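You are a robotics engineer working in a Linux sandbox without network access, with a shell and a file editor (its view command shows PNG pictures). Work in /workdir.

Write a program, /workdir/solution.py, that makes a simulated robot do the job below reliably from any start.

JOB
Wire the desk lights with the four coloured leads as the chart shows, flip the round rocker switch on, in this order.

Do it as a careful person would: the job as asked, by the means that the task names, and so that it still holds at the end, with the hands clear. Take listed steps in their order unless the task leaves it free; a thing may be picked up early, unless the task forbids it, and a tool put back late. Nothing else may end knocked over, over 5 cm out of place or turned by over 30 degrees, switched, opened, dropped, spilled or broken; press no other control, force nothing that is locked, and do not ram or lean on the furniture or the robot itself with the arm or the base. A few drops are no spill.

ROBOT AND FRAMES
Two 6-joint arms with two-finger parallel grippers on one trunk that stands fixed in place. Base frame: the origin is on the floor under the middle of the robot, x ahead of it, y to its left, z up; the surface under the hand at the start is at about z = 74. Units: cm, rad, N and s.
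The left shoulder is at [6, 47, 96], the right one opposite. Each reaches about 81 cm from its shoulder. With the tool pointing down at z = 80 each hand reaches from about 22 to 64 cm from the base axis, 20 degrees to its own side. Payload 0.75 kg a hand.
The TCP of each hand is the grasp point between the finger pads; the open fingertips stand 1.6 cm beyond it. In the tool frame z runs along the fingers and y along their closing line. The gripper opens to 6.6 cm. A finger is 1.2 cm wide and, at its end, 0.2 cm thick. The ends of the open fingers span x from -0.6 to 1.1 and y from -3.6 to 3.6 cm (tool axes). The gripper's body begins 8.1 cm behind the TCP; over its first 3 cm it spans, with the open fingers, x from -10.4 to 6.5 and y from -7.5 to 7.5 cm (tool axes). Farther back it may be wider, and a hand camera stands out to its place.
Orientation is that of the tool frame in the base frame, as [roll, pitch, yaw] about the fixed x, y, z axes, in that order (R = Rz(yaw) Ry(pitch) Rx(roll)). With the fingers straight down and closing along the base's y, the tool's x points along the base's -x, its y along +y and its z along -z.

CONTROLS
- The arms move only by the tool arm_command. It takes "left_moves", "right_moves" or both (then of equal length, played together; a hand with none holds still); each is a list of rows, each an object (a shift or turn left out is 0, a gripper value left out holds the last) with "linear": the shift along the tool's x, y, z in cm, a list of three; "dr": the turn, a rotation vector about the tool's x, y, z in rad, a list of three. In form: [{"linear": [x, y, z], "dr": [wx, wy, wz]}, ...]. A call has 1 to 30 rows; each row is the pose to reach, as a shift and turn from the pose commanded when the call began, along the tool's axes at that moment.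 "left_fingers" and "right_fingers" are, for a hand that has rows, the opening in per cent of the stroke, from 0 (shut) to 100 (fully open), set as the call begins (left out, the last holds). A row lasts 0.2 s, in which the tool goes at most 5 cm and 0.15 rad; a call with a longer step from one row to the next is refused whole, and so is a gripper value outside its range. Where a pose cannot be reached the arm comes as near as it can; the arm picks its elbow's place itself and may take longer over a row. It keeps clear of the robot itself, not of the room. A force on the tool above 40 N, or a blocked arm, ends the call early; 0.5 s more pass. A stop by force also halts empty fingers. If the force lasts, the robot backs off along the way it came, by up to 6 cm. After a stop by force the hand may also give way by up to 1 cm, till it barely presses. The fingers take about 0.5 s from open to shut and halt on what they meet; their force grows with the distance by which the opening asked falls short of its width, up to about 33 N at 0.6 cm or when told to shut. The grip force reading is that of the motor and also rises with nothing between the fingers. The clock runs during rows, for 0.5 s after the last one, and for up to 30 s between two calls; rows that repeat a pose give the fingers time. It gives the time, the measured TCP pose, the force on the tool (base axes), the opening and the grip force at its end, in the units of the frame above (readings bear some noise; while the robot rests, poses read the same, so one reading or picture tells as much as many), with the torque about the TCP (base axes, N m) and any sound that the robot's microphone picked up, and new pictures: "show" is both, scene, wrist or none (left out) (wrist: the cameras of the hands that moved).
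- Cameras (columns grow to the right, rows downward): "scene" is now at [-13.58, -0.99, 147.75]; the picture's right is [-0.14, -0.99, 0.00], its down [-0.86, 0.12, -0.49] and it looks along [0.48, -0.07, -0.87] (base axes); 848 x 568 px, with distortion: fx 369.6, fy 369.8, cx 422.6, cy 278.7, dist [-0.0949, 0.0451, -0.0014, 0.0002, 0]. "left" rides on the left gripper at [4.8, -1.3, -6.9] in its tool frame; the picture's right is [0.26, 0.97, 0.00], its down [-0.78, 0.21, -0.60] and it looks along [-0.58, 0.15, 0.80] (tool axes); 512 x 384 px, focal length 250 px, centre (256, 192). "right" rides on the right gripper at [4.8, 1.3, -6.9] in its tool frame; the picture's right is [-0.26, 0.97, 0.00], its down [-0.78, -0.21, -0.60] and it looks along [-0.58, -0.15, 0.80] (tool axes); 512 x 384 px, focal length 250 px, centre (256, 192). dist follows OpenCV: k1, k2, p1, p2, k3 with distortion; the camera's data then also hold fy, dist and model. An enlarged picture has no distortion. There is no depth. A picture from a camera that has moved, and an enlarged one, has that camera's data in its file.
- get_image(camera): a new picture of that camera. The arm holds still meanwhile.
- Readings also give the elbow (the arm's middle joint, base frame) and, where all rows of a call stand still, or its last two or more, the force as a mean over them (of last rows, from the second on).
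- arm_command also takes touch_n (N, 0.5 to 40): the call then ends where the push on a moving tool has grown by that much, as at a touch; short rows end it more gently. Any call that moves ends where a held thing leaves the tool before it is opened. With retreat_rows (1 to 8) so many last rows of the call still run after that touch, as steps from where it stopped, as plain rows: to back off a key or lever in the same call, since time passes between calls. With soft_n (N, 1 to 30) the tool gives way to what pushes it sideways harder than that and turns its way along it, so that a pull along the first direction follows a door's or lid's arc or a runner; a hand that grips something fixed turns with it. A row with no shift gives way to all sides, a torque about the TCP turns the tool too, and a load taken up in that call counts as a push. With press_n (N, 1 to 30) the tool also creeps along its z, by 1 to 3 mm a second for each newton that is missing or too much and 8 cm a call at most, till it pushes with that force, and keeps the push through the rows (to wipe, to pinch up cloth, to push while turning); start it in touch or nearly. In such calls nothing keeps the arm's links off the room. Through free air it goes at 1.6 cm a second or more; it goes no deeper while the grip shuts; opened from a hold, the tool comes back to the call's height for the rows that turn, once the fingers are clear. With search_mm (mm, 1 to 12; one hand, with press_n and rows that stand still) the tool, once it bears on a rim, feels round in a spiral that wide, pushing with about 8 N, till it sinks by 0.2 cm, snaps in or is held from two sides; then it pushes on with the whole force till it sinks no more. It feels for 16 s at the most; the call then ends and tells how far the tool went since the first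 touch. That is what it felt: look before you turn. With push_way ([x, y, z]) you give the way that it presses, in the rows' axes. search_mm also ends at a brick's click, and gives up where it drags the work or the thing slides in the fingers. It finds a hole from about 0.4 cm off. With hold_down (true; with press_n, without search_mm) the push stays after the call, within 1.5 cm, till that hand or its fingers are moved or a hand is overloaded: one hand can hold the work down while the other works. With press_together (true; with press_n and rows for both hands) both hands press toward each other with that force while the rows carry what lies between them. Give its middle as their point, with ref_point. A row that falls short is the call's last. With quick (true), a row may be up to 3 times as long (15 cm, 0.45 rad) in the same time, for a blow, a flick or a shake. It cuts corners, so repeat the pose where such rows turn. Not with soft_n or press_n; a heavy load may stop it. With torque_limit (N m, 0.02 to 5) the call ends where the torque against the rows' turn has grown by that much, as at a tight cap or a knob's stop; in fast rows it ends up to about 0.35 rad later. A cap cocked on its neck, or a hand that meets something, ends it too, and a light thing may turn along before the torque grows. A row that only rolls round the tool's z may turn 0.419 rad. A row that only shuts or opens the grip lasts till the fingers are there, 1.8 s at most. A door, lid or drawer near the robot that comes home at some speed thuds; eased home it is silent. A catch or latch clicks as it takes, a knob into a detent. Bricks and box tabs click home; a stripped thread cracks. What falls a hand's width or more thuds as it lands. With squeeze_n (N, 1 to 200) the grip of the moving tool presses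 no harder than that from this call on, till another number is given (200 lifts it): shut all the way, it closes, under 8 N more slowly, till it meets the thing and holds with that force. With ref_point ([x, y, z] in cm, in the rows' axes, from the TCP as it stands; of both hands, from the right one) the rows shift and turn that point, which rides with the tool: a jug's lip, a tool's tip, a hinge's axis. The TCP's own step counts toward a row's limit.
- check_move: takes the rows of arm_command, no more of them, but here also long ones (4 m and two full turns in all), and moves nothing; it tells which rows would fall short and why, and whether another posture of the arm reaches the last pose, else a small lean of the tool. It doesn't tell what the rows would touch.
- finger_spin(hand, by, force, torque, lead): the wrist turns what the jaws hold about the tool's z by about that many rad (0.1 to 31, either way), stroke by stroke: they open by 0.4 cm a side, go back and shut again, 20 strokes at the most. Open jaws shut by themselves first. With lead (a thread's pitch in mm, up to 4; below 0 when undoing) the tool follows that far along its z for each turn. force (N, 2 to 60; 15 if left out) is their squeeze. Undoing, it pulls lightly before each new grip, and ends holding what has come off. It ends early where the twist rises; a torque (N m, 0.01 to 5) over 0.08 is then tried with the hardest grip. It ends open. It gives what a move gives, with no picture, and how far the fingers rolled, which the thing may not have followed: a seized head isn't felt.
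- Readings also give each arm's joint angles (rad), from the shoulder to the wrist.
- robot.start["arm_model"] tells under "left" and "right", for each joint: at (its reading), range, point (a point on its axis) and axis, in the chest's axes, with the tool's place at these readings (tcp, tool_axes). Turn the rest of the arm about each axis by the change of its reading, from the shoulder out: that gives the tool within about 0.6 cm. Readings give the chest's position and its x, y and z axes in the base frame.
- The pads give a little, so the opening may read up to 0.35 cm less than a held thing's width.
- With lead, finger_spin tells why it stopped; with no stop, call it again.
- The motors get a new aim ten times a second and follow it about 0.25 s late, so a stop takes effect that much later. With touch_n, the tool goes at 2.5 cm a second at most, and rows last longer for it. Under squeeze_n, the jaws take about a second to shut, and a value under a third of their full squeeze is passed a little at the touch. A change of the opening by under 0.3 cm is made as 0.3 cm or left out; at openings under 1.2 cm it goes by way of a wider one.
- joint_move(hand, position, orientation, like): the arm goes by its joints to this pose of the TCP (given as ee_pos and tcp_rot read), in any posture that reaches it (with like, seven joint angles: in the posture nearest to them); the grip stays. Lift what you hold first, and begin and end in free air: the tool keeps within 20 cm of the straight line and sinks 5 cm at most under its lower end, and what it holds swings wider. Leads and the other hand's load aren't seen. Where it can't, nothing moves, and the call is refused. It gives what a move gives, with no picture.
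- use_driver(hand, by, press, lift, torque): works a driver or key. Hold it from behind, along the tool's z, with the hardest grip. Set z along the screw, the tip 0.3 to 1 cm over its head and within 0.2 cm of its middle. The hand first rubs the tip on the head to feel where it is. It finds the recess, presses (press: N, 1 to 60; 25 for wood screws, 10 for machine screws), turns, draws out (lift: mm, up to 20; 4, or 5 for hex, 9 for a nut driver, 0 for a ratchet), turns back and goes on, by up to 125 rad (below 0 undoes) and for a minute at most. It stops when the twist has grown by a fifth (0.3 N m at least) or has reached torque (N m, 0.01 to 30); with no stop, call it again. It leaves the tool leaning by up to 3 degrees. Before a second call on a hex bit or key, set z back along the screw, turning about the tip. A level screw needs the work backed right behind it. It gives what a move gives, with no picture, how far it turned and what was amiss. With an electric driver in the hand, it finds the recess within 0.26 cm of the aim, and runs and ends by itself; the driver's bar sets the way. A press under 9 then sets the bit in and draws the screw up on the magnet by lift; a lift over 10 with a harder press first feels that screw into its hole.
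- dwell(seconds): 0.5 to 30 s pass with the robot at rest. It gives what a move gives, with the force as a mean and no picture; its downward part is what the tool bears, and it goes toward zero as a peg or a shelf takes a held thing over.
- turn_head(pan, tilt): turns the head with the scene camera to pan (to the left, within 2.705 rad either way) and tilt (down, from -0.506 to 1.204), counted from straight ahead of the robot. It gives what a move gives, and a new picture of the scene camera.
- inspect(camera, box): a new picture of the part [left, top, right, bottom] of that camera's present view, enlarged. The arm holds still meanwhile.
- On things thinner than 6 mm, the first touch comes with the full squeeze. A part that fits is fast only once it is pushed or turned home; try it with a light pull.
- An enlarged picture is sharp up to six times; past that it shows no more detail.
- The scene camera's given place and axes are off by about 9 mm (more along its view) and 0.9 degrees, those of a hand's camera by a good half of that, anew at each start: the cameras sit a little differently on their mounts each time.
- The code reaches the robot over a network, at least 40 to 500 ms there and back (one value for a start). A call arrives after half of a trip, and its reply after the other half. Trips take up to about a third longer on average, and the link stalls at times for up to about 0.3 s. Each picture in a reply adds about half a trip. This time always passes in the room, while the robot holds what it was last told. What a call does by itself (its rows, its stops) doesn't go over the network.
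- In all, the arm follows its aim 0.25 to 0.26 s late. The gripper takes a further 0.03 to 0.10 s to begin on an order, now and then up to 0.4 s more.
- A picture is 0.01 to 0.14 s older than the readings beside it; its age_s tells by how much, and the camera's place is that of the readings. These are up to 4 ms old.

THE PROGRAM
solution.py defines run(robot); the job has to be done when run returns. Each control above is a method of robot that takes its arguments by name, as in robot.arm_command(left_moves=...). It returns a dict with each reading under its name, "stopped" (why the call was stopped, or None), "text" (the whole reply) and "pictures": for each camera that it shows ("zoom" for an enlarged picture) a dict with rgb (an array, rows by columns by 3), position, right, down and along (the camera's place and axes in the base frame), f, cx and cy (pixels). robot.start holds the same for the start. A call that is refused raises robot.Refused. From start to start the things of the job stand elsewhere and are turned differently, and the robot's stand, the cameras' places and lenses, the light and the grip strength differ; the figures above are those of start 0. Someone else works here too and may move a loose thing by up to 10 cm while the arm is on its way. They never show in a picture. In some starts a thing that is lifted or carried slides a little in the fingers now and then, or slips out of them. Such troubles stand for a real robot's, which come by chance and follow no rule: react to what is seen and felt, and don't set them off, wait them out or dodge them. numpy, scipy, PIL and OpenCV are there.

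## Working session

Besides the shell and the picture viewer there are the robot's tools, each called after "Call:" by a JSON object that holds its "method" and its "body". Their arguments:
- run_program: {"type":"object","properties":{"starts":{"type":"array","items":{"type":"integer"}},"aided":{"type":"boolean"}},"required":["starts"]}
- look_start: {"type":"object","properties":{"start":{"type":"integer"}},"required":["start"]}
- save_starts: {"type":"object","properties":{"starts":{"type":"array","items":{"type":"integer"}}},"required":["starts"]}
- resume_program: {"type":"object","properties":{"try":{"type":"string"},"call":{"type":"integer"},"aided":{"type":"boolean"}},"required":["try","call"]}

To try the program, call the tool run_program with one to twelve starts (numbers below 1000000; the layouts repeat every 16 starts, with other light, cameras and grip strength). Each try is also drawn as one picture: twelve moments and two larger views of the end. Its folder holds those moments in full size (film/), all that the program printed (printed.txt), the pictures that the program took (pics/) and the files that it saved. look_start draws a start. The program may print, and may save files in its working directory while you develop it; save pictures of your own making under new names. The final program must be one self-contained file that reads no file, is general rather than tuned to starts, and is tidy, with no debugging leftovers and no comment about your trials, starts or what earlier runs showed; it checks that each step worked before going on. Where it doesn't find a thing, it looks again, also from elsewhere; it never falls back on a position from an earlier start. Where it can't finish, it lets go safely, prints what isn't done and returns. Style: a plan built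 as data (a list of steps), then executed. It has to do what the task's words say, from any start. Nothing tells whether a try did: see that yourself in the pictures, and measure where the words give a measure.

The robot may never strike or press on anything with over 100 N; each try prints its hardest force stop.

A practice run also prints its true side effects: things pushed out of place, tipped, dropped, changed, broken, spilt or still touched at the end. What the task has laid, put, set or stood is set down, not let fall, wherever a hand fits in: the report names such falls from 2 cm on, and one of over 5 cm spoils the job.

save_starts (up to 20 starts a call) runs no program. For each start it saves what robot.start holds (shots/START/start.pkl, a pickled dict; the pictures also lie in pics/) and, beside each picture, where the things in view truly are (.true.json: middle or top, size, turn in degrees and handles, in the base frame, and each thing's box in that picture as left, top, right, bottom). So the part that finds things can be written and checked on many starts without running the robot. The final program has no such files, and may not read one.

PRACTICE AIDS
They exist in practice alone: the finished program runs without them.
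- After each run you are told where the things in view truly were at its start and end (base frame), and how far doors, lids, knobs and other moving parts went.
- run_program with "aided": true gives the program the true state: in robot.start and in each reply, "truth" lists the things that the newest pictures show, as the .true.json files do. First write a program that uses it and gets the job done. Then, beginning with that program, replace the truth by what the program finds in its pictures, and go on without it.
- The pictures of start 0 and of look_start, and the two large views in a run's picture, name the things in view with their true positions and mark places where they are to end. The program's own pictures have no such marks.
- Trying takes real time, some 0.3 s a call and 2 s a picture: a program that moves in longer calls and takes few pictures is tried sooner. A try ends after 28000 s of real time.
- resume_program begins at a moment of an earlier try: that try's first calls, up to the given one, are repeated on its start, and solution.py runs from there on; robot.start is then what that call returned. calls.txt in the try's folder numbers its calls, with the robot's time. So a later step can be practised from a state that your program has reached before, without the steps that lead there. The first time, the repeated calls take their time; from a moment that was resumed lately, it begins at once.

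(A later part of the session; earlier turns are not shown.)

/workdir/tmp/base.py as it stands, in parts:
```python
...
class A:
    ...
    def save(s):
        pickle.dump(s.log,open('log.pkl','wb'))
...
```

Call:
{"method": "run_program", "body": {"starts": [100,101,102,103,104,105,106,107,108,109,110,111], "aided": false}}

```text
start 100: the program ran to its end; ended at 779 s after 385 calls; force stops 0; side effects: none; picture: runs/026_start100/film.png
truly, at the start (base frame, cm): blue lead middle [33.6, -22.4, 74.3]; blue plug middle [42.3, -13.0, 74.7], turned -57.0 degrees; blue plug middle [45.7, -18.3, 74.7], turned -57.0 degrees; red lead middle [33.0, 7.0, 74.3]; red plug middle [45.7, 6.4, 74.7], turned -105.0 degrees; red plug middle [44.0, 0.3, 74.7], turned -106.0 degrees; green lead middle [27.2, -30.1, 74.3]; green plug middle [38.0, -22.7, 74.7], turned -68.0 degrees; green plug middle [39.8, -28.8, 74.7], turned -71.0 degrees; yellow lead middle [27.4, 17.7, 74.3]; yellow plug middle [39.9, 21.6, 74.7], turned -88.0 degrees; yellow plug middle [39.6, 15.0, 74.7], turned -82.0 degrees; round rocker switch middle [56.8, -3.5, 79.0], turned to -10.0 degrees (shut -10.0, open 10.0)
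truly, at the end (base frame, cm): blue lead middle [38.9, 25.6, 75.3]; blue plug middle [51.5, 18.8, 76.5], turned 90.0 degrees; blue plug middle [51.4, 32.0, 76.4], turned 91.0 degrees; red lead middle [41.1, -24.5, 75.3]; red plug middle [51.4, -37.0, 76.4], turned 89.0 degrees; red plug middle [51.4, -6.8, 76.4], turned -89.0 degrees; green lead middle [41.0, -3.3, 75.5]; green plug middle [51.5, -20.5, 76.4], turned -90.0 degrees; green plug middle [51.5, 9.2, 76.3], turned 90.0 degrees; yellow lead middle [39.2, 5.0, 76.8]; yellow plug middle [51.4, -0.3, 76.5], turned 90.0 degrees; yellow plug middle [51.4, 14.0, 76.4], turned -90.0 degrees; round rocker switch middle [56.8, -3.6, 79.0], turned to 10.0 degrees (shut -10.0, open 10.0); baluster middle [17.5, 78.7, 79.2], turned -90.0 degrees; hinge tub middle [64.5, 55.0, 77.4], turned -90.0 degrees; baluster middle [17.5, 82.7, 79.2], turned -90.0 degrees
truly, parts that move: round rocker switch turns from -10 (shut) to 10 (open) degrees: -10 at the start, -10 to 10 on the way, 10 at the end
The lights are wired and switched on.

start 101: the program ran to its end; ended at 758 s after 366 calls; force stops 0; side effects: none; picture: runs/026_start101/film.png
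truly, at the start (base frame, cm): blue lead middle [32.7, -24.8, 74.3]; blue plug middle [40.8, -14.9, 74.7], turned -54.0 degrees; blue plug middle [44.5, -20.1, 74.7], turned -54.0 degrees; red lead middle [33.8, 8.5, 74.3]; red plug middle [46.7, 13.2, 74.7], turned -102.0 degrees; red plug middle [45.4, 6.9, 74.7], turned -102.0 degrees; green lead middle [26.2, -33.5, 74.2]; green plug middle [38.9, -33.6, 74.7], turned -105.0 degrees; green plug middle [37.3, -39.8, 74.7], turned -105.0 degrees; yellow lead middle [29.3, 22.5, 74.3]; yellow plug middle [42.0, 21.0, 74.7], turned -111.0 degrees; yellow plug middle [39.7, 15.0, 74.7], turned -111.0 degrees; round rocker switch middle [56.8, -8.4, 79.0], turned to -10.0 degrees (shut -10.0, open 10.0)
truly, at the end (base frame, cm): blue lead middle [39.2, 22.1, 75.3]; blue plug middle [51.4, 13.8, 76.4], turned 89.0 degrees; blue plug middle [51.5, 27.0, 76.4], turned 90.0 degrees; red lead middle [40.4, -28.1, 75.4]; red plug middle [51.4, -11.8, 76.4], turned 92.0 degrees; red plug middle [51.4, -42.0, 76.5], turned -89.0 degrees; green lead middle [40.8, -8.2, 75.3]; green plug middle [51.4, -25.5, 76.3], turned -91.0 degrees; green plug middle [51.5, 4.2, 76.4], turned 91.0 degrees; yellow lead middle [39.0, 2.5, 74.8]; yellow plug middle [51.4, 9.0, 76.4], turned -91.0 degrees; yellow plug middle [51.4, -5.3, 76.4], turned -91.0 degrees; round rocker switch middle [56.8, -8.6, 79.0], turned to 10.0 degrees (shut -10.0, open 10.0); baluster middle [17.5, 73.7, 79.2], turned -90.0 degrees; baluster middle [17.5, 77.7, 79.2], turned -90.0 degrees; hinge tub middle [64.5, 50.0, 77.4], turned -90.0 degrees
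truly, parts that move: round rocker switch turns from -10 (shut) to 10 (open) degrees: -10 at the start, -10 to 10 on the way, 10 at the end
The lights are wired and switched on.

start 102: the program ran to its end; ended at 600 s after 326 calls; force stops 0; side effects: none; picture: runs/026_start102/film.png
truly, at the start (base frame, cm): blue lead middle [29.0, -6.3, 74.4]; blue plug middle [42.0, -5.5, 74.7], turned -97.0 degrees; blue plug middle [40.5, -12.2, 74.7], turned -108.0 degrees; red lead middle [29.1, 19.8, 74.3]; red plug middle [41.6, 17.1, 74.7], turned -116.0 degrees; red plug middle [38.8, 11.4, 74.7], turned -116.0 degrees; green lead middle [28.7, -17.5, 74.3]; green plug middle [41.5, -18.2, 74.7], turned -108.0 degrees; green plug middle [39.5, -24.3, 74.7], turned -107.0 degrees; yellow lead middle [27.5, 36.9, 74.3]; yellow plug middle [39.8, 33.6, 74.7], turned -119.0 degrees; yellow plug middle [36.7, 28.0, 74.7], turned -119.0 degrees; round rocker switch middle [51.8, 1.6, 79.0], turned to -10.0 degrees (shut -10.0, open 10.0); wiring chart middle [64.8, 4.9, 87.3], turned -90.0 degrees; try square middle [67.6, 43.6, 74.7], turned -85.0 degrees
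truly, at the end (base frame, cm): blue lead middle [34.4, 33.4, 76.4]; blue plug middle [46.4, 23.8, 76.4], turned -90.0 degrees; blue plug middle [46.4, 37.0, 76.4], turned 90.0 degrees; red lead middle [35.2, -17.2, 74.8]; red plug middle [46.5, -1.7, 76.4], turned -89.0 degrees; red plug middle [46.5, -32.0, 76.4], turned -91.0 degrees; green lead middle [35.2, -1.0, 75.0]; green plug middle [46.5, 14.2, 76.5], turned -90.0 degrees; green plug middle [46.5, -15.5, 76.4], turned -90.0 degrees; yellow lead middle [34.0, 12.7, 74.8]; yellow plug middle [46.5, 19.0, 76.4], turned -90.0 degrees; yellow plug middle [46.5, 4.7, 76.4], turned -90.0 degrees; round rocker switch middle [51.8, 1.4, 79.0], turned to 10.0 degrees (shut -10.0, open 10.0); hinge tub middle [59.5, 60.0, 77.4], turned -90.0 degrees; try square middle [67.6, 43.6, 74.7], turned -85.0 degrees
truly, parts that move: round rocker switch turns from -10 (shut) to 10 (open) degrees: -10 at the start, -10 to 10 on the way, 10 at the end
The lights are wired and switched on.

start 103: the program ran to its end; ended at 737 s after 335 calls; force stops 0; side effects: none; picture: runs/026_start103/film.png
truly, at the start (base frame, cm): blue lead middle [28.7, -6.6, 74.3]; blue plug middle [41.1, -3.3, 74.7], turned -88.0 degrees; blue plug middle [41.3, -9.6, 74.7], turned -94.0 degrees; red lead middle [31.6, -2.0, 74.4]; red plug middle [39.7, 7.2, 74.7], turned -58.0 degrees; red plug middle [44.6, 1.9, 74.7], turned -60.0 degrees; green lead middle [30.7, -18.1, 74.3]; green plug middle [43.5, -18.4, 74.7], turned -104.0 degrees; green plug middle [41.8, -24.6, 74.7], turned -105.0 degrees; yellow lead middle [36.5, 16.2, 74.3]; yellow plug middle [49.0, 19.1, 74.7], turned -91.0 degrees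; yellow plug middle [48.8, 12.7, 74.7], turned -91.0 degrees; round rocker switch middle [56.8, -3.4, 79.0], turned to -10.0 degrees (shut -10.0, open 10.0); wiring chart middle [69.7, 2.3, 87.3], turned -90.0 degrees
truly, at the end (base frame, cm): blue lead middle [39.0, 24.8, 74.9]; blue plug middle [51.5, 32.0, 76.4], turned -90.0 degrees; blue plug middle [51.5, 18.8, 76.4], turned -90.0 degrees; red lead middle [40.7, -23.9, 75.6]; red plug middle [51.5, -37.0, 76.4], turned 89.0 degrees; red plug middle [51.5, -6.7, 76.4], turned -89.0 degrees; green lead middle [40.7, -3.6, 75.8]; green plug middle [51.4, -20.5, 76.4], turned -90.0 degrees; green plug middle [51.5, 9.2, 76.5], turned 91.0 degrees; yellow lead middle [39.2, 4.5, 76.4]; yellow plug middle [51.5, -0.3, 76.4], turned 90.0 degrees; yellow plug middle [51.4, 14.0, 76.4], turned -89.0 degrees; round rocker switch middle [56.8, -3.6, 79.0], turned to 10.0 degrees (shut -10.0, open 10.0); baluster middle [17.5, 78.7, 79.2], turned -90.0 degrees; hinge tub middle [64.5, 55.0, 77.4], turned -90.0 degrees
truly, parts that move: round rocker switch turns from -10 (shut) to 10 (open) degrees: -10 at the start, -10 to 10 on the way, 10 at the end
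The lights are wired and switched on.

start 104: the program ran to its end; ended at 687 s after 385 calls; force stops 1, the hardest at 40 N; side effects: none; picture: runs/026_start104/film.png
truly, at the start (base frame, cm): blue lead middle [29.2, -3.3, 74.5]; blue plug middle [42.6, -3.5, 74.7], turned -101.0 degrees; blue plug middle [40.0, -9.1, 74.7], turned -108.0 degrees; red lead middle [30.4, 7.3, 74.3]; red plug middle [42.4, 12.2, 74.7], turned -85.0 degrees; red plug middle [42.8, 5.8, 74.7], turned -85.0 degrees; green lead middle [29.8, -16.6, 74.3]; green plug middle [42.5, -17.4, 74.7], turned -108.0 degrees; green plug middle [40.6, -23.4, 74.7], turned -108.0 degrees; yellow lead middle [31.1, 21.4, 74.4]; yellow plug middle [43.6, 23.9, 74.7], turned -91.0 degrees; yellow plug middle [43.5, 17.8, 74.7], turned -94.0 degrees; round rocker switch middle [51.8, 1.5, 79.0], turned to -10.0 degrees (shut -10.0, open 10.0); wiring chart middle [65.1, 6.5, 87.3], turned -90.0 degrees
truly, at the end (base frame, cm): blue lead middle [34.2, 32.1, 76.7]; blue plug middle [46.4, 23.8, 76.4], turned -90.0 degrees; blue plug middle [46.4, 37.0, 76.4], turned 91.0 degrees; red lead middle [44.8, -21.9, 76.3]; red plug middle [46.5, -32.1, 76.5], turned -89.0 degrees; red plug middle [46.2, -1.6, 76.4], turned -92.0 degrees; green lead middle [35.1, -0.9, 75.0]; green plug middle [46.5, 14.1, 76.4], turned -88.0 degrees; green plug middle [46.4, -15.5, 76.4], turned -91.0 degrees; yellow lead middle [34.2, 10.3, 76.8]; yellow plug middle [46.5, 4.7, 76.5], turned 90.0 degrees; yellow plug middle [46.5, 19.0, 76.4], turned -89.0 degrees; round rocker switch middle [51.8, 1.4, 79.0], turned to 10.0 degrees (shut -10.0, open 10.0); hinge tub middle [59.5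, 60.0, 77.4], turned -90.0 degrees; try square middle [67.6, 43.6, 74.7], turned -85.0 degrees
truly, parts that move: round rocker switch turns from -10 (shut) to 10 (open) degrees: -10 at the start, -10 to 10 on the way, 10 at the end
Trying to wire the red lead: stopped in row 5 (right hand): the held thing left the tool; the commanded pose is now the measured one
Trying to wire the red lead: stopped in row 7 (right hand): the force on the tool passed its limit at 40 N (the readings are from after the stop); the commanded pose is now the measured one
The lights are wired and switched on.

start 105: the program ran to its end; ended at 697 s after 369 calls; force stops 0; side effects: none; picture: runs/026_start105/film.png
truly, at the start (base frame, cm): blue lead middle [33.5, -8.5, 74.3]; blue plug middle [46.3, -7.8, 74.7], turned -101.0 degrees; blue plug middle [45.0, -14.1, 74.7], turned -101.0 degrees; red lead middle [36.3, 7.3, 74.3]; red plug middle [49.0, 9.0, 74.7], turned -97.0 degrees; red plug middle [48.2, 2.7, 74.7], turned -97.0 degrees; green lead middle [36.1, -24.8, 74.3]; green plug middle [48.8, -23.3, 74.7], turned -98.0 degrees; green plug middle [47.9, -29.7, 74.7], turned -98.0 degrees; yellow lead middle [30.3, 32.1, 74.3]; yellow plug middle [43.0, 34.0, 74.7], turned -96.0 degrees; yellow plug middle [42.3, 27.6, 74.7], turned -96.0 degrees; round rocker switch middle [56.8, 1.6, 79.0], turned to -10.0 degrees (shut -10.0, open 10.0); wiring chart middle [70.1, 6.5, 87.3], turned -90.0 degrees
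truly, at the end (base frame, cm): blue lead middle [38.9, 30.4, 74.8]; blue plug middle [51.4, 37.0, 76.4], turned -90.0 degrees; blue plug middle [51.5, 23.8, 76.4], turned -91.0 degrees; red lead middle [43.5, -16.0, 75.2]; red plug middle [51.5, -1.7, 76.4], turned -89.0 degrees; red plug middle [51.4, -32.0, 76.5], turned -91.0 degrees; green lead middle [40.2, -0.3, 74.9]; green plug middle [51.5, 14.2, 76.4], turned -89.0 degrees; green plug middle [51.5, -15.4, 76.4], turned -92.0 degrees; yellow lead middle [39.2, 9.9, 76.5]; yellow plug middle [51.4, 4.7, 76.5], turned 90.0 degrees; yellow plug middle [51.5, 19.0, 76.4], turned -90.0 degrees; round rocker switch middle [56.8, 1.4, 79.0], turned to 10.0 degrees (shut -10.0, open 10.0); hinge tub middle [64.5, 60.0, 77.4], turned -90.0 degrees
truly, parts that move: round rocker switch turns from -10 (shut) to 10 (open) degrees: -10 at the start, -10 to 10 on the way, 10 at the end
The lights are wired and switched on.

start 106: the program ran to its end; ended at 737 s after 360 calls; force stops 1, the hardest at 40 N; side effects: none; picture: runs/026_start106/film.png
truly, at the start (base frame, cm): blue lead middle [27.5, -4.1, 74.3]; blue plug middle [37.9, 3.3, 74.7], turned -69.0 degrees; blue plug middle [40.2, -2.7, 74.7], turned -69.0 degrees; red lead middle [30.8, 4.0, 74.6]; red plug middle [40.1, 14.0, 74.7], turned -56.0 degrees; red plug middle [43.7, 8.6, 74.7], turned -56.0 degrees; green lead middle [29.0, -32.1, 74.3]; green plug middle [39.1, -24.3, 74.7], turned -67.0 degrees; green plug middle [41.6, -30.2, 74.7], turned -67.0 degrees; yellow lead middle [26.1, 21.9, 74.3]; yellow plug middle [37.3, 28.1, 74.7], turned -75.0 degrees; yellow plug middle [38.9, 21.9, 74.7], turned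 -75.0 degrees; round rocker switch middle [51.8, 1.6, 79.0], turned to -10.0 degrees (shut -10.0, open 10.0); wiring chart middle [65.2, 3.0, 87.3], turned -89.0 degrees; try square middle [67.6, 43.6, 74.7], turned -85.0 degrees
truly, at the end (base frame, cm): blue lead middle [34.1, 31.7, 74.7]; blue plug middle [46.4, 37.0, 76.4], turned -90.0 degrees; blue plug middle [46.5, 23.8, 76.4], turned -90.0 degrees; red lead middle [34.7, -17.2, 75.3]; red plug middle [46.4, -1.7, 76.4], turned -89.0 degrees; red plug middle [46.5, -32.0, 76.5], turned -90.0 degrees; green lead middle [35.8, 1.6, 75.4]; green plug middle [46.4, -15.5, 76.3], turned -90.0 degrees; green plug middle [46.5, 14.2, 76.4], turned 91.0 degrees; yellow lead middle [33.9, 12.6, 74.8]; yellow plug middle [46.4, 19.0, 76.4], turned -90.0 degrees; yellow plug middle [46.4, 4.7, 76.5], turned -90.0 degrees; round rocker switch middle [51.8, 1.4, 79.0], turned to 10.0 degrees (shut -10.0, open 10.0); hinge tub middle [59.5, 60.0, 77.4], turned -90.0 degrees; try square middle [67.6, 43.6, 74.7], turned -85.0 degrees
truly, parts that move: round rocker switch turns from -10 (shut) to 10 (open) degrees: -10 at the start, -10 to 10 on the way, 10 at the end
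The push ended early: stopped in row 4 (left hand): the force on the tool passed its limit at 40 N (the readings are from after the stop); the commanded pose is now the measured one
The lights are wired and switched on.

start 107: the program ran to its end; ended at 719 s after 377 calls; force stops 0; side effects: none; picture: runs/026_start107/film.png
truly, at the start (base frame, cm): blue lead middle [28.4, -1.2, 74.4]; blue plug middle [41.3, -2.2, 74.7], turned -109.0 degrees; blue plug middle [39.1, -8.2, 74.7], turned -110.0 degrees; red lead middle [29.2, 12.4, 74.3]; red plug middle [41.9, 14.2, 74.7], turned -96.0 degrees; red plug middle [41.2, 7.8, 74.7], turned -96.0 degrees; green lead middle [32.4, -25.4, 74.3]; green plug middle [44.3, -20.9, 74.7], turned -84.0 degrees; green plug middle [45.0, -27.3, 74.7], turned -84.0 degrees; yellow lead middle [31.7, 42.8, 74.3]; yellow plug middle [43.7, 38.3, 74.7], turned -125.0 degrees; yellow plug middle [40.0, 33.1, 74.7], turned -125.0 degrees; round rocker switch middle [56.8, 1.6, 79.0], turned to -10.0 degrees (shut -10.0, open 10.0); wiring chart middle [70.2, 6.3, 87.3], turned -90.0 degrees; try square middle [72.6, 43.6, 74.7], turned -85.0 degrees
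truly, at the end (base frame, cm): blue lead middle [38.9, 30.9, 74.9]; blue plug middle [51.4, 37.0, 76.4], turned -90.0 degrees; blue plug middle [51.5, 23.8, 76.4], turned -90.0 degrees; red lead middle [40.2, -17.1, 75.3]; red plug middle [51.4, -32.0, 76.4], turned 89.0 degrees; red plug middle [51.5, -1.8, 76.4], turned 92.0 degrees; green lead middle [40.2, -1.2, 75.0]; green plug middle [51.5, 14.2, 76.4], turned -89.0 degrees; green plug middle [51.5, -15.5, 76.5], turned -90.0 degrees; yellow lead middle [39.2, 9.7, 76.3]; yellow plug middle [51.5, 4.7, 76.3], turned 90.0 degrees; yellow plug middle [51.5, 19.0, 76.3], turned -90.0 degrees; round rocker switch middle [56.8, 1.4, 79.0], turned to 10.0 degrees (shut -10.0, open 10.0); hinge tub middle [64.5, 60.0, 77.4], turned -90.0 degrees
truly, parts that move: round rocker switch turns from -10 (shut) to 10 (open) degrees: -10 at the start, -10 to 10 on the way, 10 at the end
Trying to wire the red lead: the plug did not snap in
The lights are wired and switched on.

start 108: the program ran to its end; ended at 766 s after 424 calls; force stops 0; side effects: none; picture: runs/026_start108/film.png
truly, at the start (base frame, cm): blue lead middle [31.3, -19.4, 74.3]; blue plug middle [39.3, -9.4, 74.7], turned -52.0 degrees; blue plug middle [43.1, -14.5, 74.7], turned -53.0 degrees; red lead middle [26.6, 20.4, 74.4]; red plug middle [38.0, 15.8, 74.7], turned -126.0 degrees; red plug middle [35.9, 11.5, 74.7], turned -123.0 degrees; green lead middle [31.3, -16.0, 74.4]; green plug middle [43.3, -20.0, 74.8], turned -121.0 degrees; green plug middle [40.2, -25.5, 74.7], turned -130.0 degrees; yellow lead middle [26.7, 19.5, 74.4]; yellow plug middle [35.5, 28.7, 74.7], turned -58.0 degrees;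 yellow plug middle [38.9, 23.3, 74.7], turned -55.0 degrees; round rocker switch middle [51.8, 1.5, 79.0], turned to -10.0 degrees (shut -10.0, open 10.0); wiring chart middle [65.1, 6.5, 87.3], turned -90.0 degrees
truly, at the end (base frame, cm): blue lead middle [35.1, 26.2, 76.3]; blue plug middle [46.4, 23.8, 76.4], turned 90.0 degrees; blue plug middle [46.4, 36.9, 76.4], turned -88.0 degrees; red lead middle [36.8, -17.3, 77.2]; red plug middle [46.5, -32.0, 76.4], turned -91.0 degrees; red plug middle [46.5, -1.7, 76.3], turned -90.0 degrees; green lead middle [35.6, 1.4, 75.7]; green plug middle [46.5, -15.5, 76.5], turned -90.0 degrees; green plug middle [46.4, 14.2, 76.4], turned 90.0 degrees; yellow lead middle [34.0, 10.4, 76.4]; yellow plug middle [46.4, 4.7, 76.3], turned 90.0 degrees; yellow plug middle [46.4, 19.0, 76.3], turned -90.0 degrees; round rocker switch middle [51.8, 1.4, 79.0], turned to 10.0 degrees (shut -10.0, open 10.0); hinge tub middle [59.5, 60.0, 77.4], turned -90.0 degrees; try square middle [67.6, 43.6, 74.7], turned -85.0 degrees
truly, parts that move: round rocker switch turns from -10 (shut) to 10 (open) degrees: -10 at the start, -10 to 10 on the way, 10 at the end
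Trying to wire the blue lead: the fingers did not close on the blue plug alone
Trying to wire the blue lead: the fingers did not close on the blue plug alone
The lights are wired and switched on.

start 109: the program ran to its end; ended at 613 s after 336 calls; force stops 0; side effects: none; picture: runs/026_start109/film.png
truly, at the start (base frame, cm): blue lead middle [29.7, 2.2, 74.4]; blue plug middle [41.8, -2.0, 74.8], turned -123.0 degrees; blue plug middle [38.4, -7.3, 74.7], turned -123.0 degrees; red lead middle [31.8, 5.6, 74.3]; red plug middle [44.1, 8.8, 74.7], turned -90.0 degrees; red plug middle [44.3, 2.4, 74.7], turned -90.0 degrees; green lead middle [31.7, -24.9, 74.3]; green plug middle [41.8, -17.1, 74.7], turned -66.0 degrees; green plug middle [44.3, -22.9, 74.7], turned -66.0 degrees; yellow lead middle [33.1, 18.4, 74.3]; yellow plug middle [43.0, 26.6, 74.7], turned -65.0 degrees; yellow plug middle [45.7, 20.8, 74.7], turned -65.0 degrees; round rocker switch middle [56.8, 1.5, 79.0], turned to -10.0 degrees (shut -10.0, open 10.0)
truly, at the end (base frame, cm): blue lead middle [38.9, 30.3, 74.9]; blue plug middle [51.5, 37.0, 76.4], turned -90.0 degrees; blue plug middle [51.4, 23.8, 76.4], turned -90.0 degrees; red lead middle [40.7, -19.0, 75.0]; red plug middle [51.4, -32.0, 76.4], turned 89.0 degrees; red plug middle [51.5, -1.7, 76.3], turned -89.0 degrees; green lead middle [40.1, -1.1, 75.3]; green plug middle [51.5, 14.2, 76.5], turned -90.0 degrees; green plug middle [51.4, -15.5, 76.4], turned -91.0 degrees; yellow lead middle [39.3, 9.9, 76.7]; yellow plug middle [51.5, 4.7, 76.4], turned 89.0 degrees; yellow plug middle [51.4, 19.0, 76.4], turned -90.0 degrees; round rocker switch middle [56.8, 1.4, 79.0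], turned to 10.0 degrees (shut -10.0, open 10.0); hinge tub middle [64.5, 60.0, 77.4], turned -90.0 degrees
truly, parts that move: round rocker switch turns from -10 (shut) to 10 (open) degrees: -10 at the start, -10 to 10 on the way, 10 at the end
The lights are wired and switched on.

start 110: the program ran to its end; ended at 756 s after 369 calls; force stops 0; side effects: none; picture: runs/026_start110/film.png
truly, at the start (base frame, cm): blue lead middle [33.8, -16.0, 74.3]; blue plug middle [43.5, -11.1, 74.7], turned -72.0 degrees; blue plug middle [46.6, -11.5, 74.7], turned -67.0 degrees; red lead middle [34.4, 1.8, 74.3]; red plug middle [46.0, 7.2, 74.7], turned -79.0 degrees; red plug middle [47.3, 1.1, 74.7], turned -83.0 degrees; green lead middle [32.4, -37.7, 74.3]; green plug middle [42.3, -29.7, 74.7], turned -65.0 degrees; green plug middle [45.0, -35.5, 74.7], turned -65.0 degrees; yellow lead middle [29.5, 27.7, 74.3]; yellow plug middle [42.0, 25.3, 74.7], turned -115.0 degrees; yellow plug middle [39.3, 19.5, 74.7], turned -115.0 degrees; round rocker switch middle [56.8, -8.5, 79.0], turned to -10.0 degrees (shut -10.0, open 10.0); wiring chart middle [70.1, -3.5, 87.3], turned -90.0 degrees
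truly, at the end (base frame, cm): blue lead middle [39.0, 20.9, 74.8]; blue plug middle [51.5, 27.0, 76.4], turned -90.0 degrees; blue plug middle [51.5, 13.8, 76.4], turned -91.0 degrees; red lead middle [40.6, -28.9, 75.1]; red plug middle [51.4, -42.0, 76.4], turned 89.0 degrees; red plug middle [51.4, -11.7, 76.4], turned -90.0 degrees; green lead middle [40.1, -11.2, 75.3]; green plug middle [51.5, 4.2, 76.3], turned -90.0 degrees; green plug middle [51.4, -25.5, 76.5], turned -91.0 degrees; yellow lead middle [39.1, 2.8, 74.9]; yellow plug middle [51.5, 9.0, 76.3], turned -90.0 degrees; yellow plug middle [51.5, -5.3, 76.4], turned -90.0 degrees; round rocker switch middle [56.8, -8.6, 79.0], turned to 10.0 degrees (shut -10.0, open 10.0); baluster middle [17.5, 73.7, 79.2], turned -90.0 degrees; hinge tub middle [64.5, 50.0, 77.4], turned -90.0 degrees; baluster middle [17.5, 77.7, 79.2], turned -90.0 degrees
truly, parts that move: round rocker switch turns from -10 (shut) to 10 (open) degrees: -10 at the start, -10 to 10 on the way, 10 at the end
Trying to wire the blue lead: the blue plug sits askew in the fingers
The lights are wired and switched on.

start 111: the program ran to its end; ended at 652 s after 353 calls; force stops 0; side effects: none; picture: runs/026_start111/film.png
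truly, at the start (base frame, cm): blue lead middle [35.2, 6.5, 74.3]; blue plug middle [47.9, 5.3, 74.7], turned -109.0 degrees; blue plug middle [45.8, -0.7, 74.7], turned -109.0 degrees; red lead middle [35.3, 16.3, 74.5]; red plug middle [48.1, 18.1, 74.8], turned -97.0 degrees; red plug middle [47.0, 11.8, 74.7], turned -97.0 degrees; green lead middle [25.6, -29.0, 74.2]; green plug middle [38.1, -26.6, 74.7], turned -94.0 degrees; green plug middle [37.7, -33.0, 74.7], turned -94.0 degrees; yellow lead middle [34.9, 23.0, 74.4]; yellow plug middle [44.8, 31.4, 74.7], turned -67.0 degrees; yellow plug middle [47.3, 25.5, 74.7], turned -67.0 degrees; round rocker switch middle [56.8, 1.5, 79.0], turned to -10.0 degrees (shut -10.0, open 10.0); wiring chart middle [69.7, 5.5, 87.3], turned -90.0 degrees; try square middle [72.6, 43.6, 74.7], turned -85.0 degrees
truly, at the end (base frame, cm): blue lead middle [43.4, 24.1, 75.5]; blue plug middle [51.4, 23.8, 76.5], turned -31.0 degrees; blue plug middle [51.4, 37.0, 76.4], turned -89.0 degrees; red lead middle [40.2, -16.5, 74.8]; red plug middle [51.5, -1.7, 76.4], turned -89.0 degrees; red plug middle [51.4, -32.0, 76.4], turned -91.0 degrees; green lead middle [40.2, -0.9, 75.1]; green plug middle [51.5, 14.2, 76.4], turned -90.0 degrees; green plug middle [51.5, -15.5, 76.4], turned -91.0 degrees; yellow lead middle [38.9, 12.3, 74.9]; yellow plug middle [51.5, 19.0, 76.4], turned -90.0 degrees; yellow plug middle [51.4, 4.7, 76.4], turned -90.0 degrees; round rocker switch middle [56.8, 1.4, 79.0], turned to 10.0 degrees (shut -10.0, open 10.0); hinge tub middle [64.5, 60.0, 77.4], turned -90.0 degrees
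truly, parts that move: round rocker switch turns from -10 (shut) to 10 (open) degrees: -10 at the start, -10 to 10 on the way, 10 at the end
The lights are wired and switched on.
```

View /workdir/runs/026_start104/film.png

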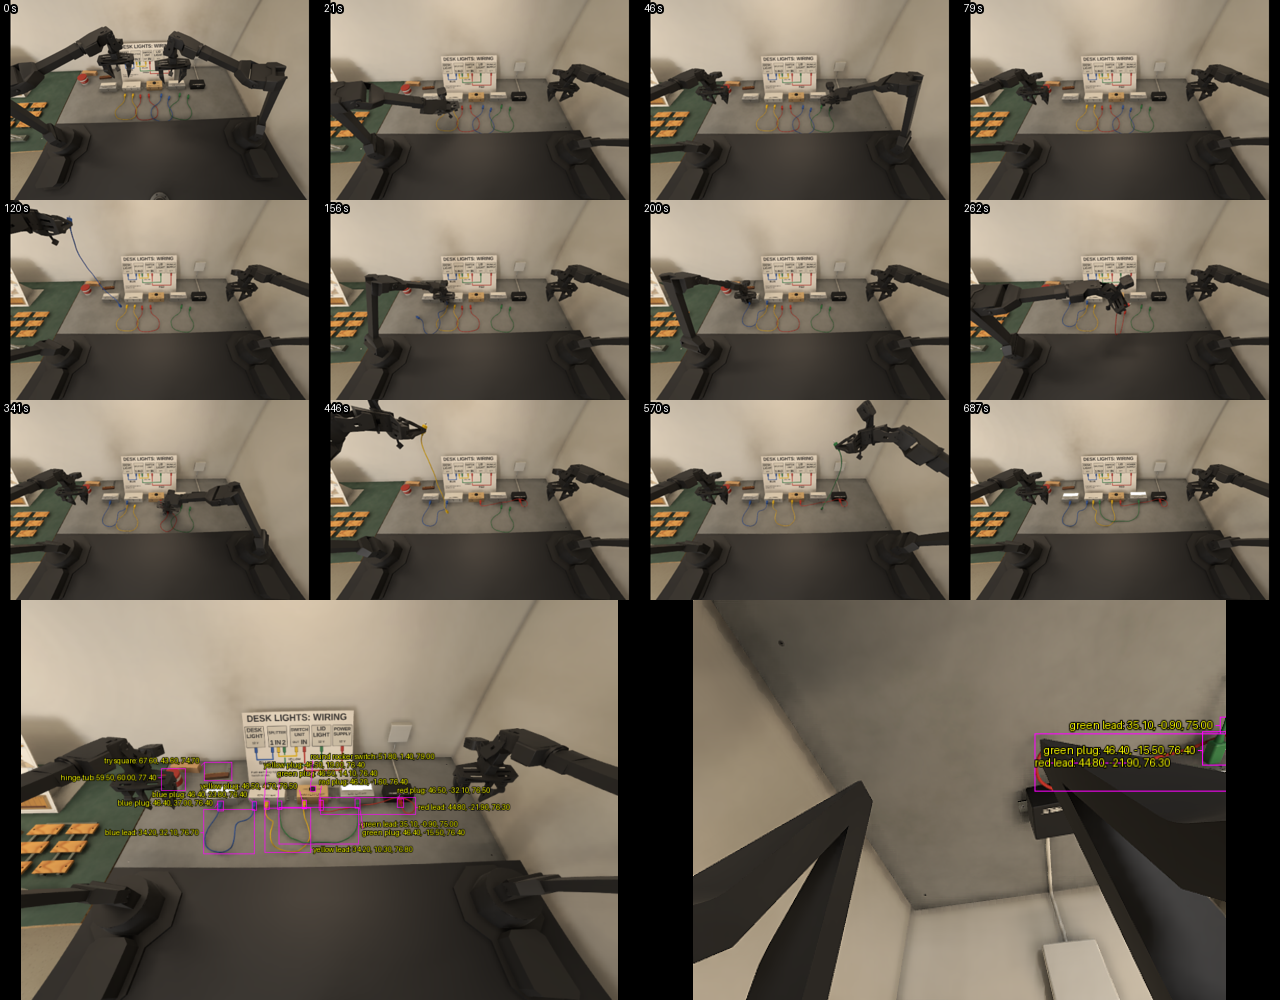

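```bash
cd /workdir; ls runs/026_start104 runs/026_start104/film; ls runs/026_start104/pics | grep png | tr '\n' ' '; echo; wc -l runs/026_start104/calls.txt; cut -c1-220 runs/026_start104/calls.txt | sed -n 1,12p; grep -n -iE "snap|click|thud|stopped|left the tool" runs/026_start104/calls.txt | cut -c1-250
```

```text
runs/026_start104:
calls.txt
film
film.png
pics
printed.txt
solution.py

runs/026_start104/film:
00_0s.png
01_21s.png
02_46s.png
03_79s.png
04_120s.png
05_156s.png
06_200s.png
07_262s.png
08_341s.png
09_446s.png
10_570s.png
11_687s.png
000_left.png 000_right.png 000_scene.png 008_scene.png 009_zoom.png 010_zoom.png 011_zoom.png 012_zoom.png 014_left.png 016_left.png 019_left.png 021_left.png 024_left.png 026_left.png 029_left.png 031_left.png 033_left.png 036_left.png 042_right.png 044_right.png 046_right.png 049_right.png 051_right.png 053_right.png 056_right.png 058_right.png 060_right.png 063_right.png 074_zoom.png 075_zoom.png 076_zoom.png 077_zoom.png 079_zoom.png 080_zoom.png 082_zoom.png 103_zoom.png 109_zoom.png 122_zoom.png 123_zoom.png 124_zoom.png 127_zoom.png 137_zoom.png 156_zoom.png 157_zoom.png 158_zoom.png 159_zoom.png 160_zoom.png 161_zoom.png 163_zoom.png 179_zoom.png 199_zoom.png 200_zoom.png 201_zoom.png 203_zoom.png 217_zoom.png 218_zoom.png 219_zoom.png 221_zoom.png 239_zoom.png 240_zoom.png 241_zoom.png 244_zoom.png 253_zoom.png 273_zoom.png 274_zoom.png 275_zoom.png 276_zoom.png 277_zoom.png 278_zoom.png 281_zoom.png 295_zoom.png 307_zoom.png 308_zoom.png 309_zoom.png 311_zoom.png 320_zoom.png 339_zoom.png 340_zoom.png 341_zoom.png 342_zoom.png 343_zoom.png 344_zoom.png 346_zoom.png 360_zoom.png 378_zoom.png 379_zoom.png 380_zoom.png 382_zoom.png 391_zoom.png 403_zoom.png 404_zoom.png 405_zoom.png 406_zoom.png 407_zoom.png 408_zoom.png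 409_zoom.png 410_zoom.png 426_zoom.png 
385 runs/026_start104/calls.txt
1 0.8 s arm_command
2 3.0 s arm_command
3 3.8 s joint_move
4 4.5 s arm_command
5 7.3 s arm_command
6 8.1 s joint_move
7 9.2 s turn_head
8 9.3 s inspect
9 9.4 s inspect
10 9.6 s inspect
11 10.2 s inspect
12 12.5 s arm_command
```

```bash
cd /workdir && python - <<'E'
from PIL import Image, ImageDraw
d='runs/026_start104/pics/'
names=['156','157','158','159','160','161','163','179','199','200','201','203','217','218','219','221','239','240','241','244']
W,H=384,260
sheet=Image.new('RGB',(W*5,H*4))
for i,n in enumerate(names):
    im=Image.open(d+n+'_zoom.png').convert('RGB'); im.thumbnail((W,H))
    ImageDraw.Draw(im).text((3,3),n,fill=(255,255,0))
    sheet.paste(im,(i%5*W,i//5*H))
sheet.save('tmp/s104_a.png')
names=['403','404','405','406','407','408']
W,H=760,510
sheet=Image.new('RGB',(W*2,H*3))
for i,n in enumerate(names):
    im=Image.open(d+n+'_zoom.png').convert('RGB'); im.thumbnail((W,H))
    ImageDraw.Draw(im).text((3,3),n,fill=(255,255,0))
    sheet.paste(im,(i%2*W,i//2*H))
sheet.save('tmp/s104_b.png')
E
cat runs/026_start104/printed.txt; sed -n 130,250p runs/026_start104/calls.txt | tr '\n' ';'
```

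```text
Trying to wire the red lead: stopped in row 5 (right hand): the held thing left the tool; the commanded pose is now the measured one
Trying to wire the red lead: stopped in row 7 (right hand): the force on the tool passed its limit at 40 N (the readings are from after the stop); the commanded pose is now the measured one
The lights are wired and switched on.
130 213.8 s arm_command;131 215.8 s arm_command;132 216.5 s joint_move;133 216.6 s inspect;134 216.7 s inspect;135 216.8 s inspect;136 217.2 s inspect;137 217.3 s inspect;138 217.4 s inspect;139 221.3 s arm_command;140 221.3 s inspect;141 222.3 s arm_command;142 223.2 s arm_command;143 224.3 s arm_command;144 225.7 s arm_command;145 227.0 s arm_command;146 228.4 s arm_command;147 248.0 s arm_command;148 251.1 s arm_command;149 255.3 s arm_command;150 262.0 s arm_command;151 267.6 s arm_command;152 268.6 s arm_command;153 268.6 s inspect;154 269.5 s arm_command;155 270.2 s arm_command;156 271.0 s arm_command;157 271.8 s arm_command;158 289.6 s arm_command;159 290.4 s joint_move;160 292.4 s arm_command;161 294.1 s arm_command;162 295.9 s arm_command;163 297.7 s arm_command;164 299.4 s arm_command;165 300.6 s arm_command;166 303.0 s arm_command;167 304.6 s arm_command;168 305.6 s arm_command;169 309.0 s arm_command;170 309.7 s joint_move;171 309.8 s inspect;172 309.9 s inspect;173 310.0 s inspect;174 313.7 s arm_command;175 313.8 s inspect;176 315.2 s arm_command;177 316.2 s arm_command;178 317.1 s arm_command;179 318.5 s arm_command;180 319.9 s arm_command;181 321.3 s arm_command;182 323.3 s arm_command;183 324.6 s arm_command;184 326.2 s arm_command;185 327.0 s arm_command;186 329.6 s arm_command;187 330.4 s joint_move;188 330.4 s inspect;189 330.5 s inspect;190 330.6 s inspect;191 334.3 s arm_command;192 334.3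 s inspect;193 335.8 s arm_command;194 336.8 s arm_command;195 337.8 s arm_command;196 339.2 s arm_command;197 340.0 s arm_command;198 341.3 s arm_command;199 342.7 s arm_command;200 344.5 s arm_command;201 346.3 s arm_command;202 347.2 s arm_command;203 348.2 s arm_command;204 349.6 s arm_command;205 351.0 s arm_command;206 352.3 s arm_command;207 354.9 s arm_command;208 355.7 s joint_move;209 355.8 s inspect;210 355.9 s inspect;211 356.0 s inspect;212 359.6 s arm_command;213 359.6 s inspect;214 361.1 s arm_command;215 362.1 s arm_command;216 363.0 s arm_command;217 364.4 s arm_command;218 365.8 s arm_command;219 367.1 s arm_command;220 370.5 s arm_command;221 371.5 s arm_command;222 371.6 s inspect;223 372.4 s arm_command;224 373.2 s arm_command;225 374.0 s arm_command;226 374.7 s arm_command;227 392.1 s arm_command;228 392.9 s joint_move;229 394.7 s arm_command;230 396.5 s arm_command;231 398.5 s arm_command;232 400.3 s arm_command;233 402.0 s arm_command;234 403.8 s arm_command;235 404.8 s arm_command;236 406.1 s arm_command;237 407.5 s arm_command;238 408.5 s arm_command;239 410.4 s arm_command;240 411.2 s joint_move;241 411.3 s inspect;242 411.4 s inspect;243 411.5 s inspect;244 411.9 s inspect;245 412.0 s inspect;246 412.1 s inspect;247 415.5 s arm_command;248 415.6 s inspect;249 417.0 s arm_command;250 418.0 s arm_command;
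```

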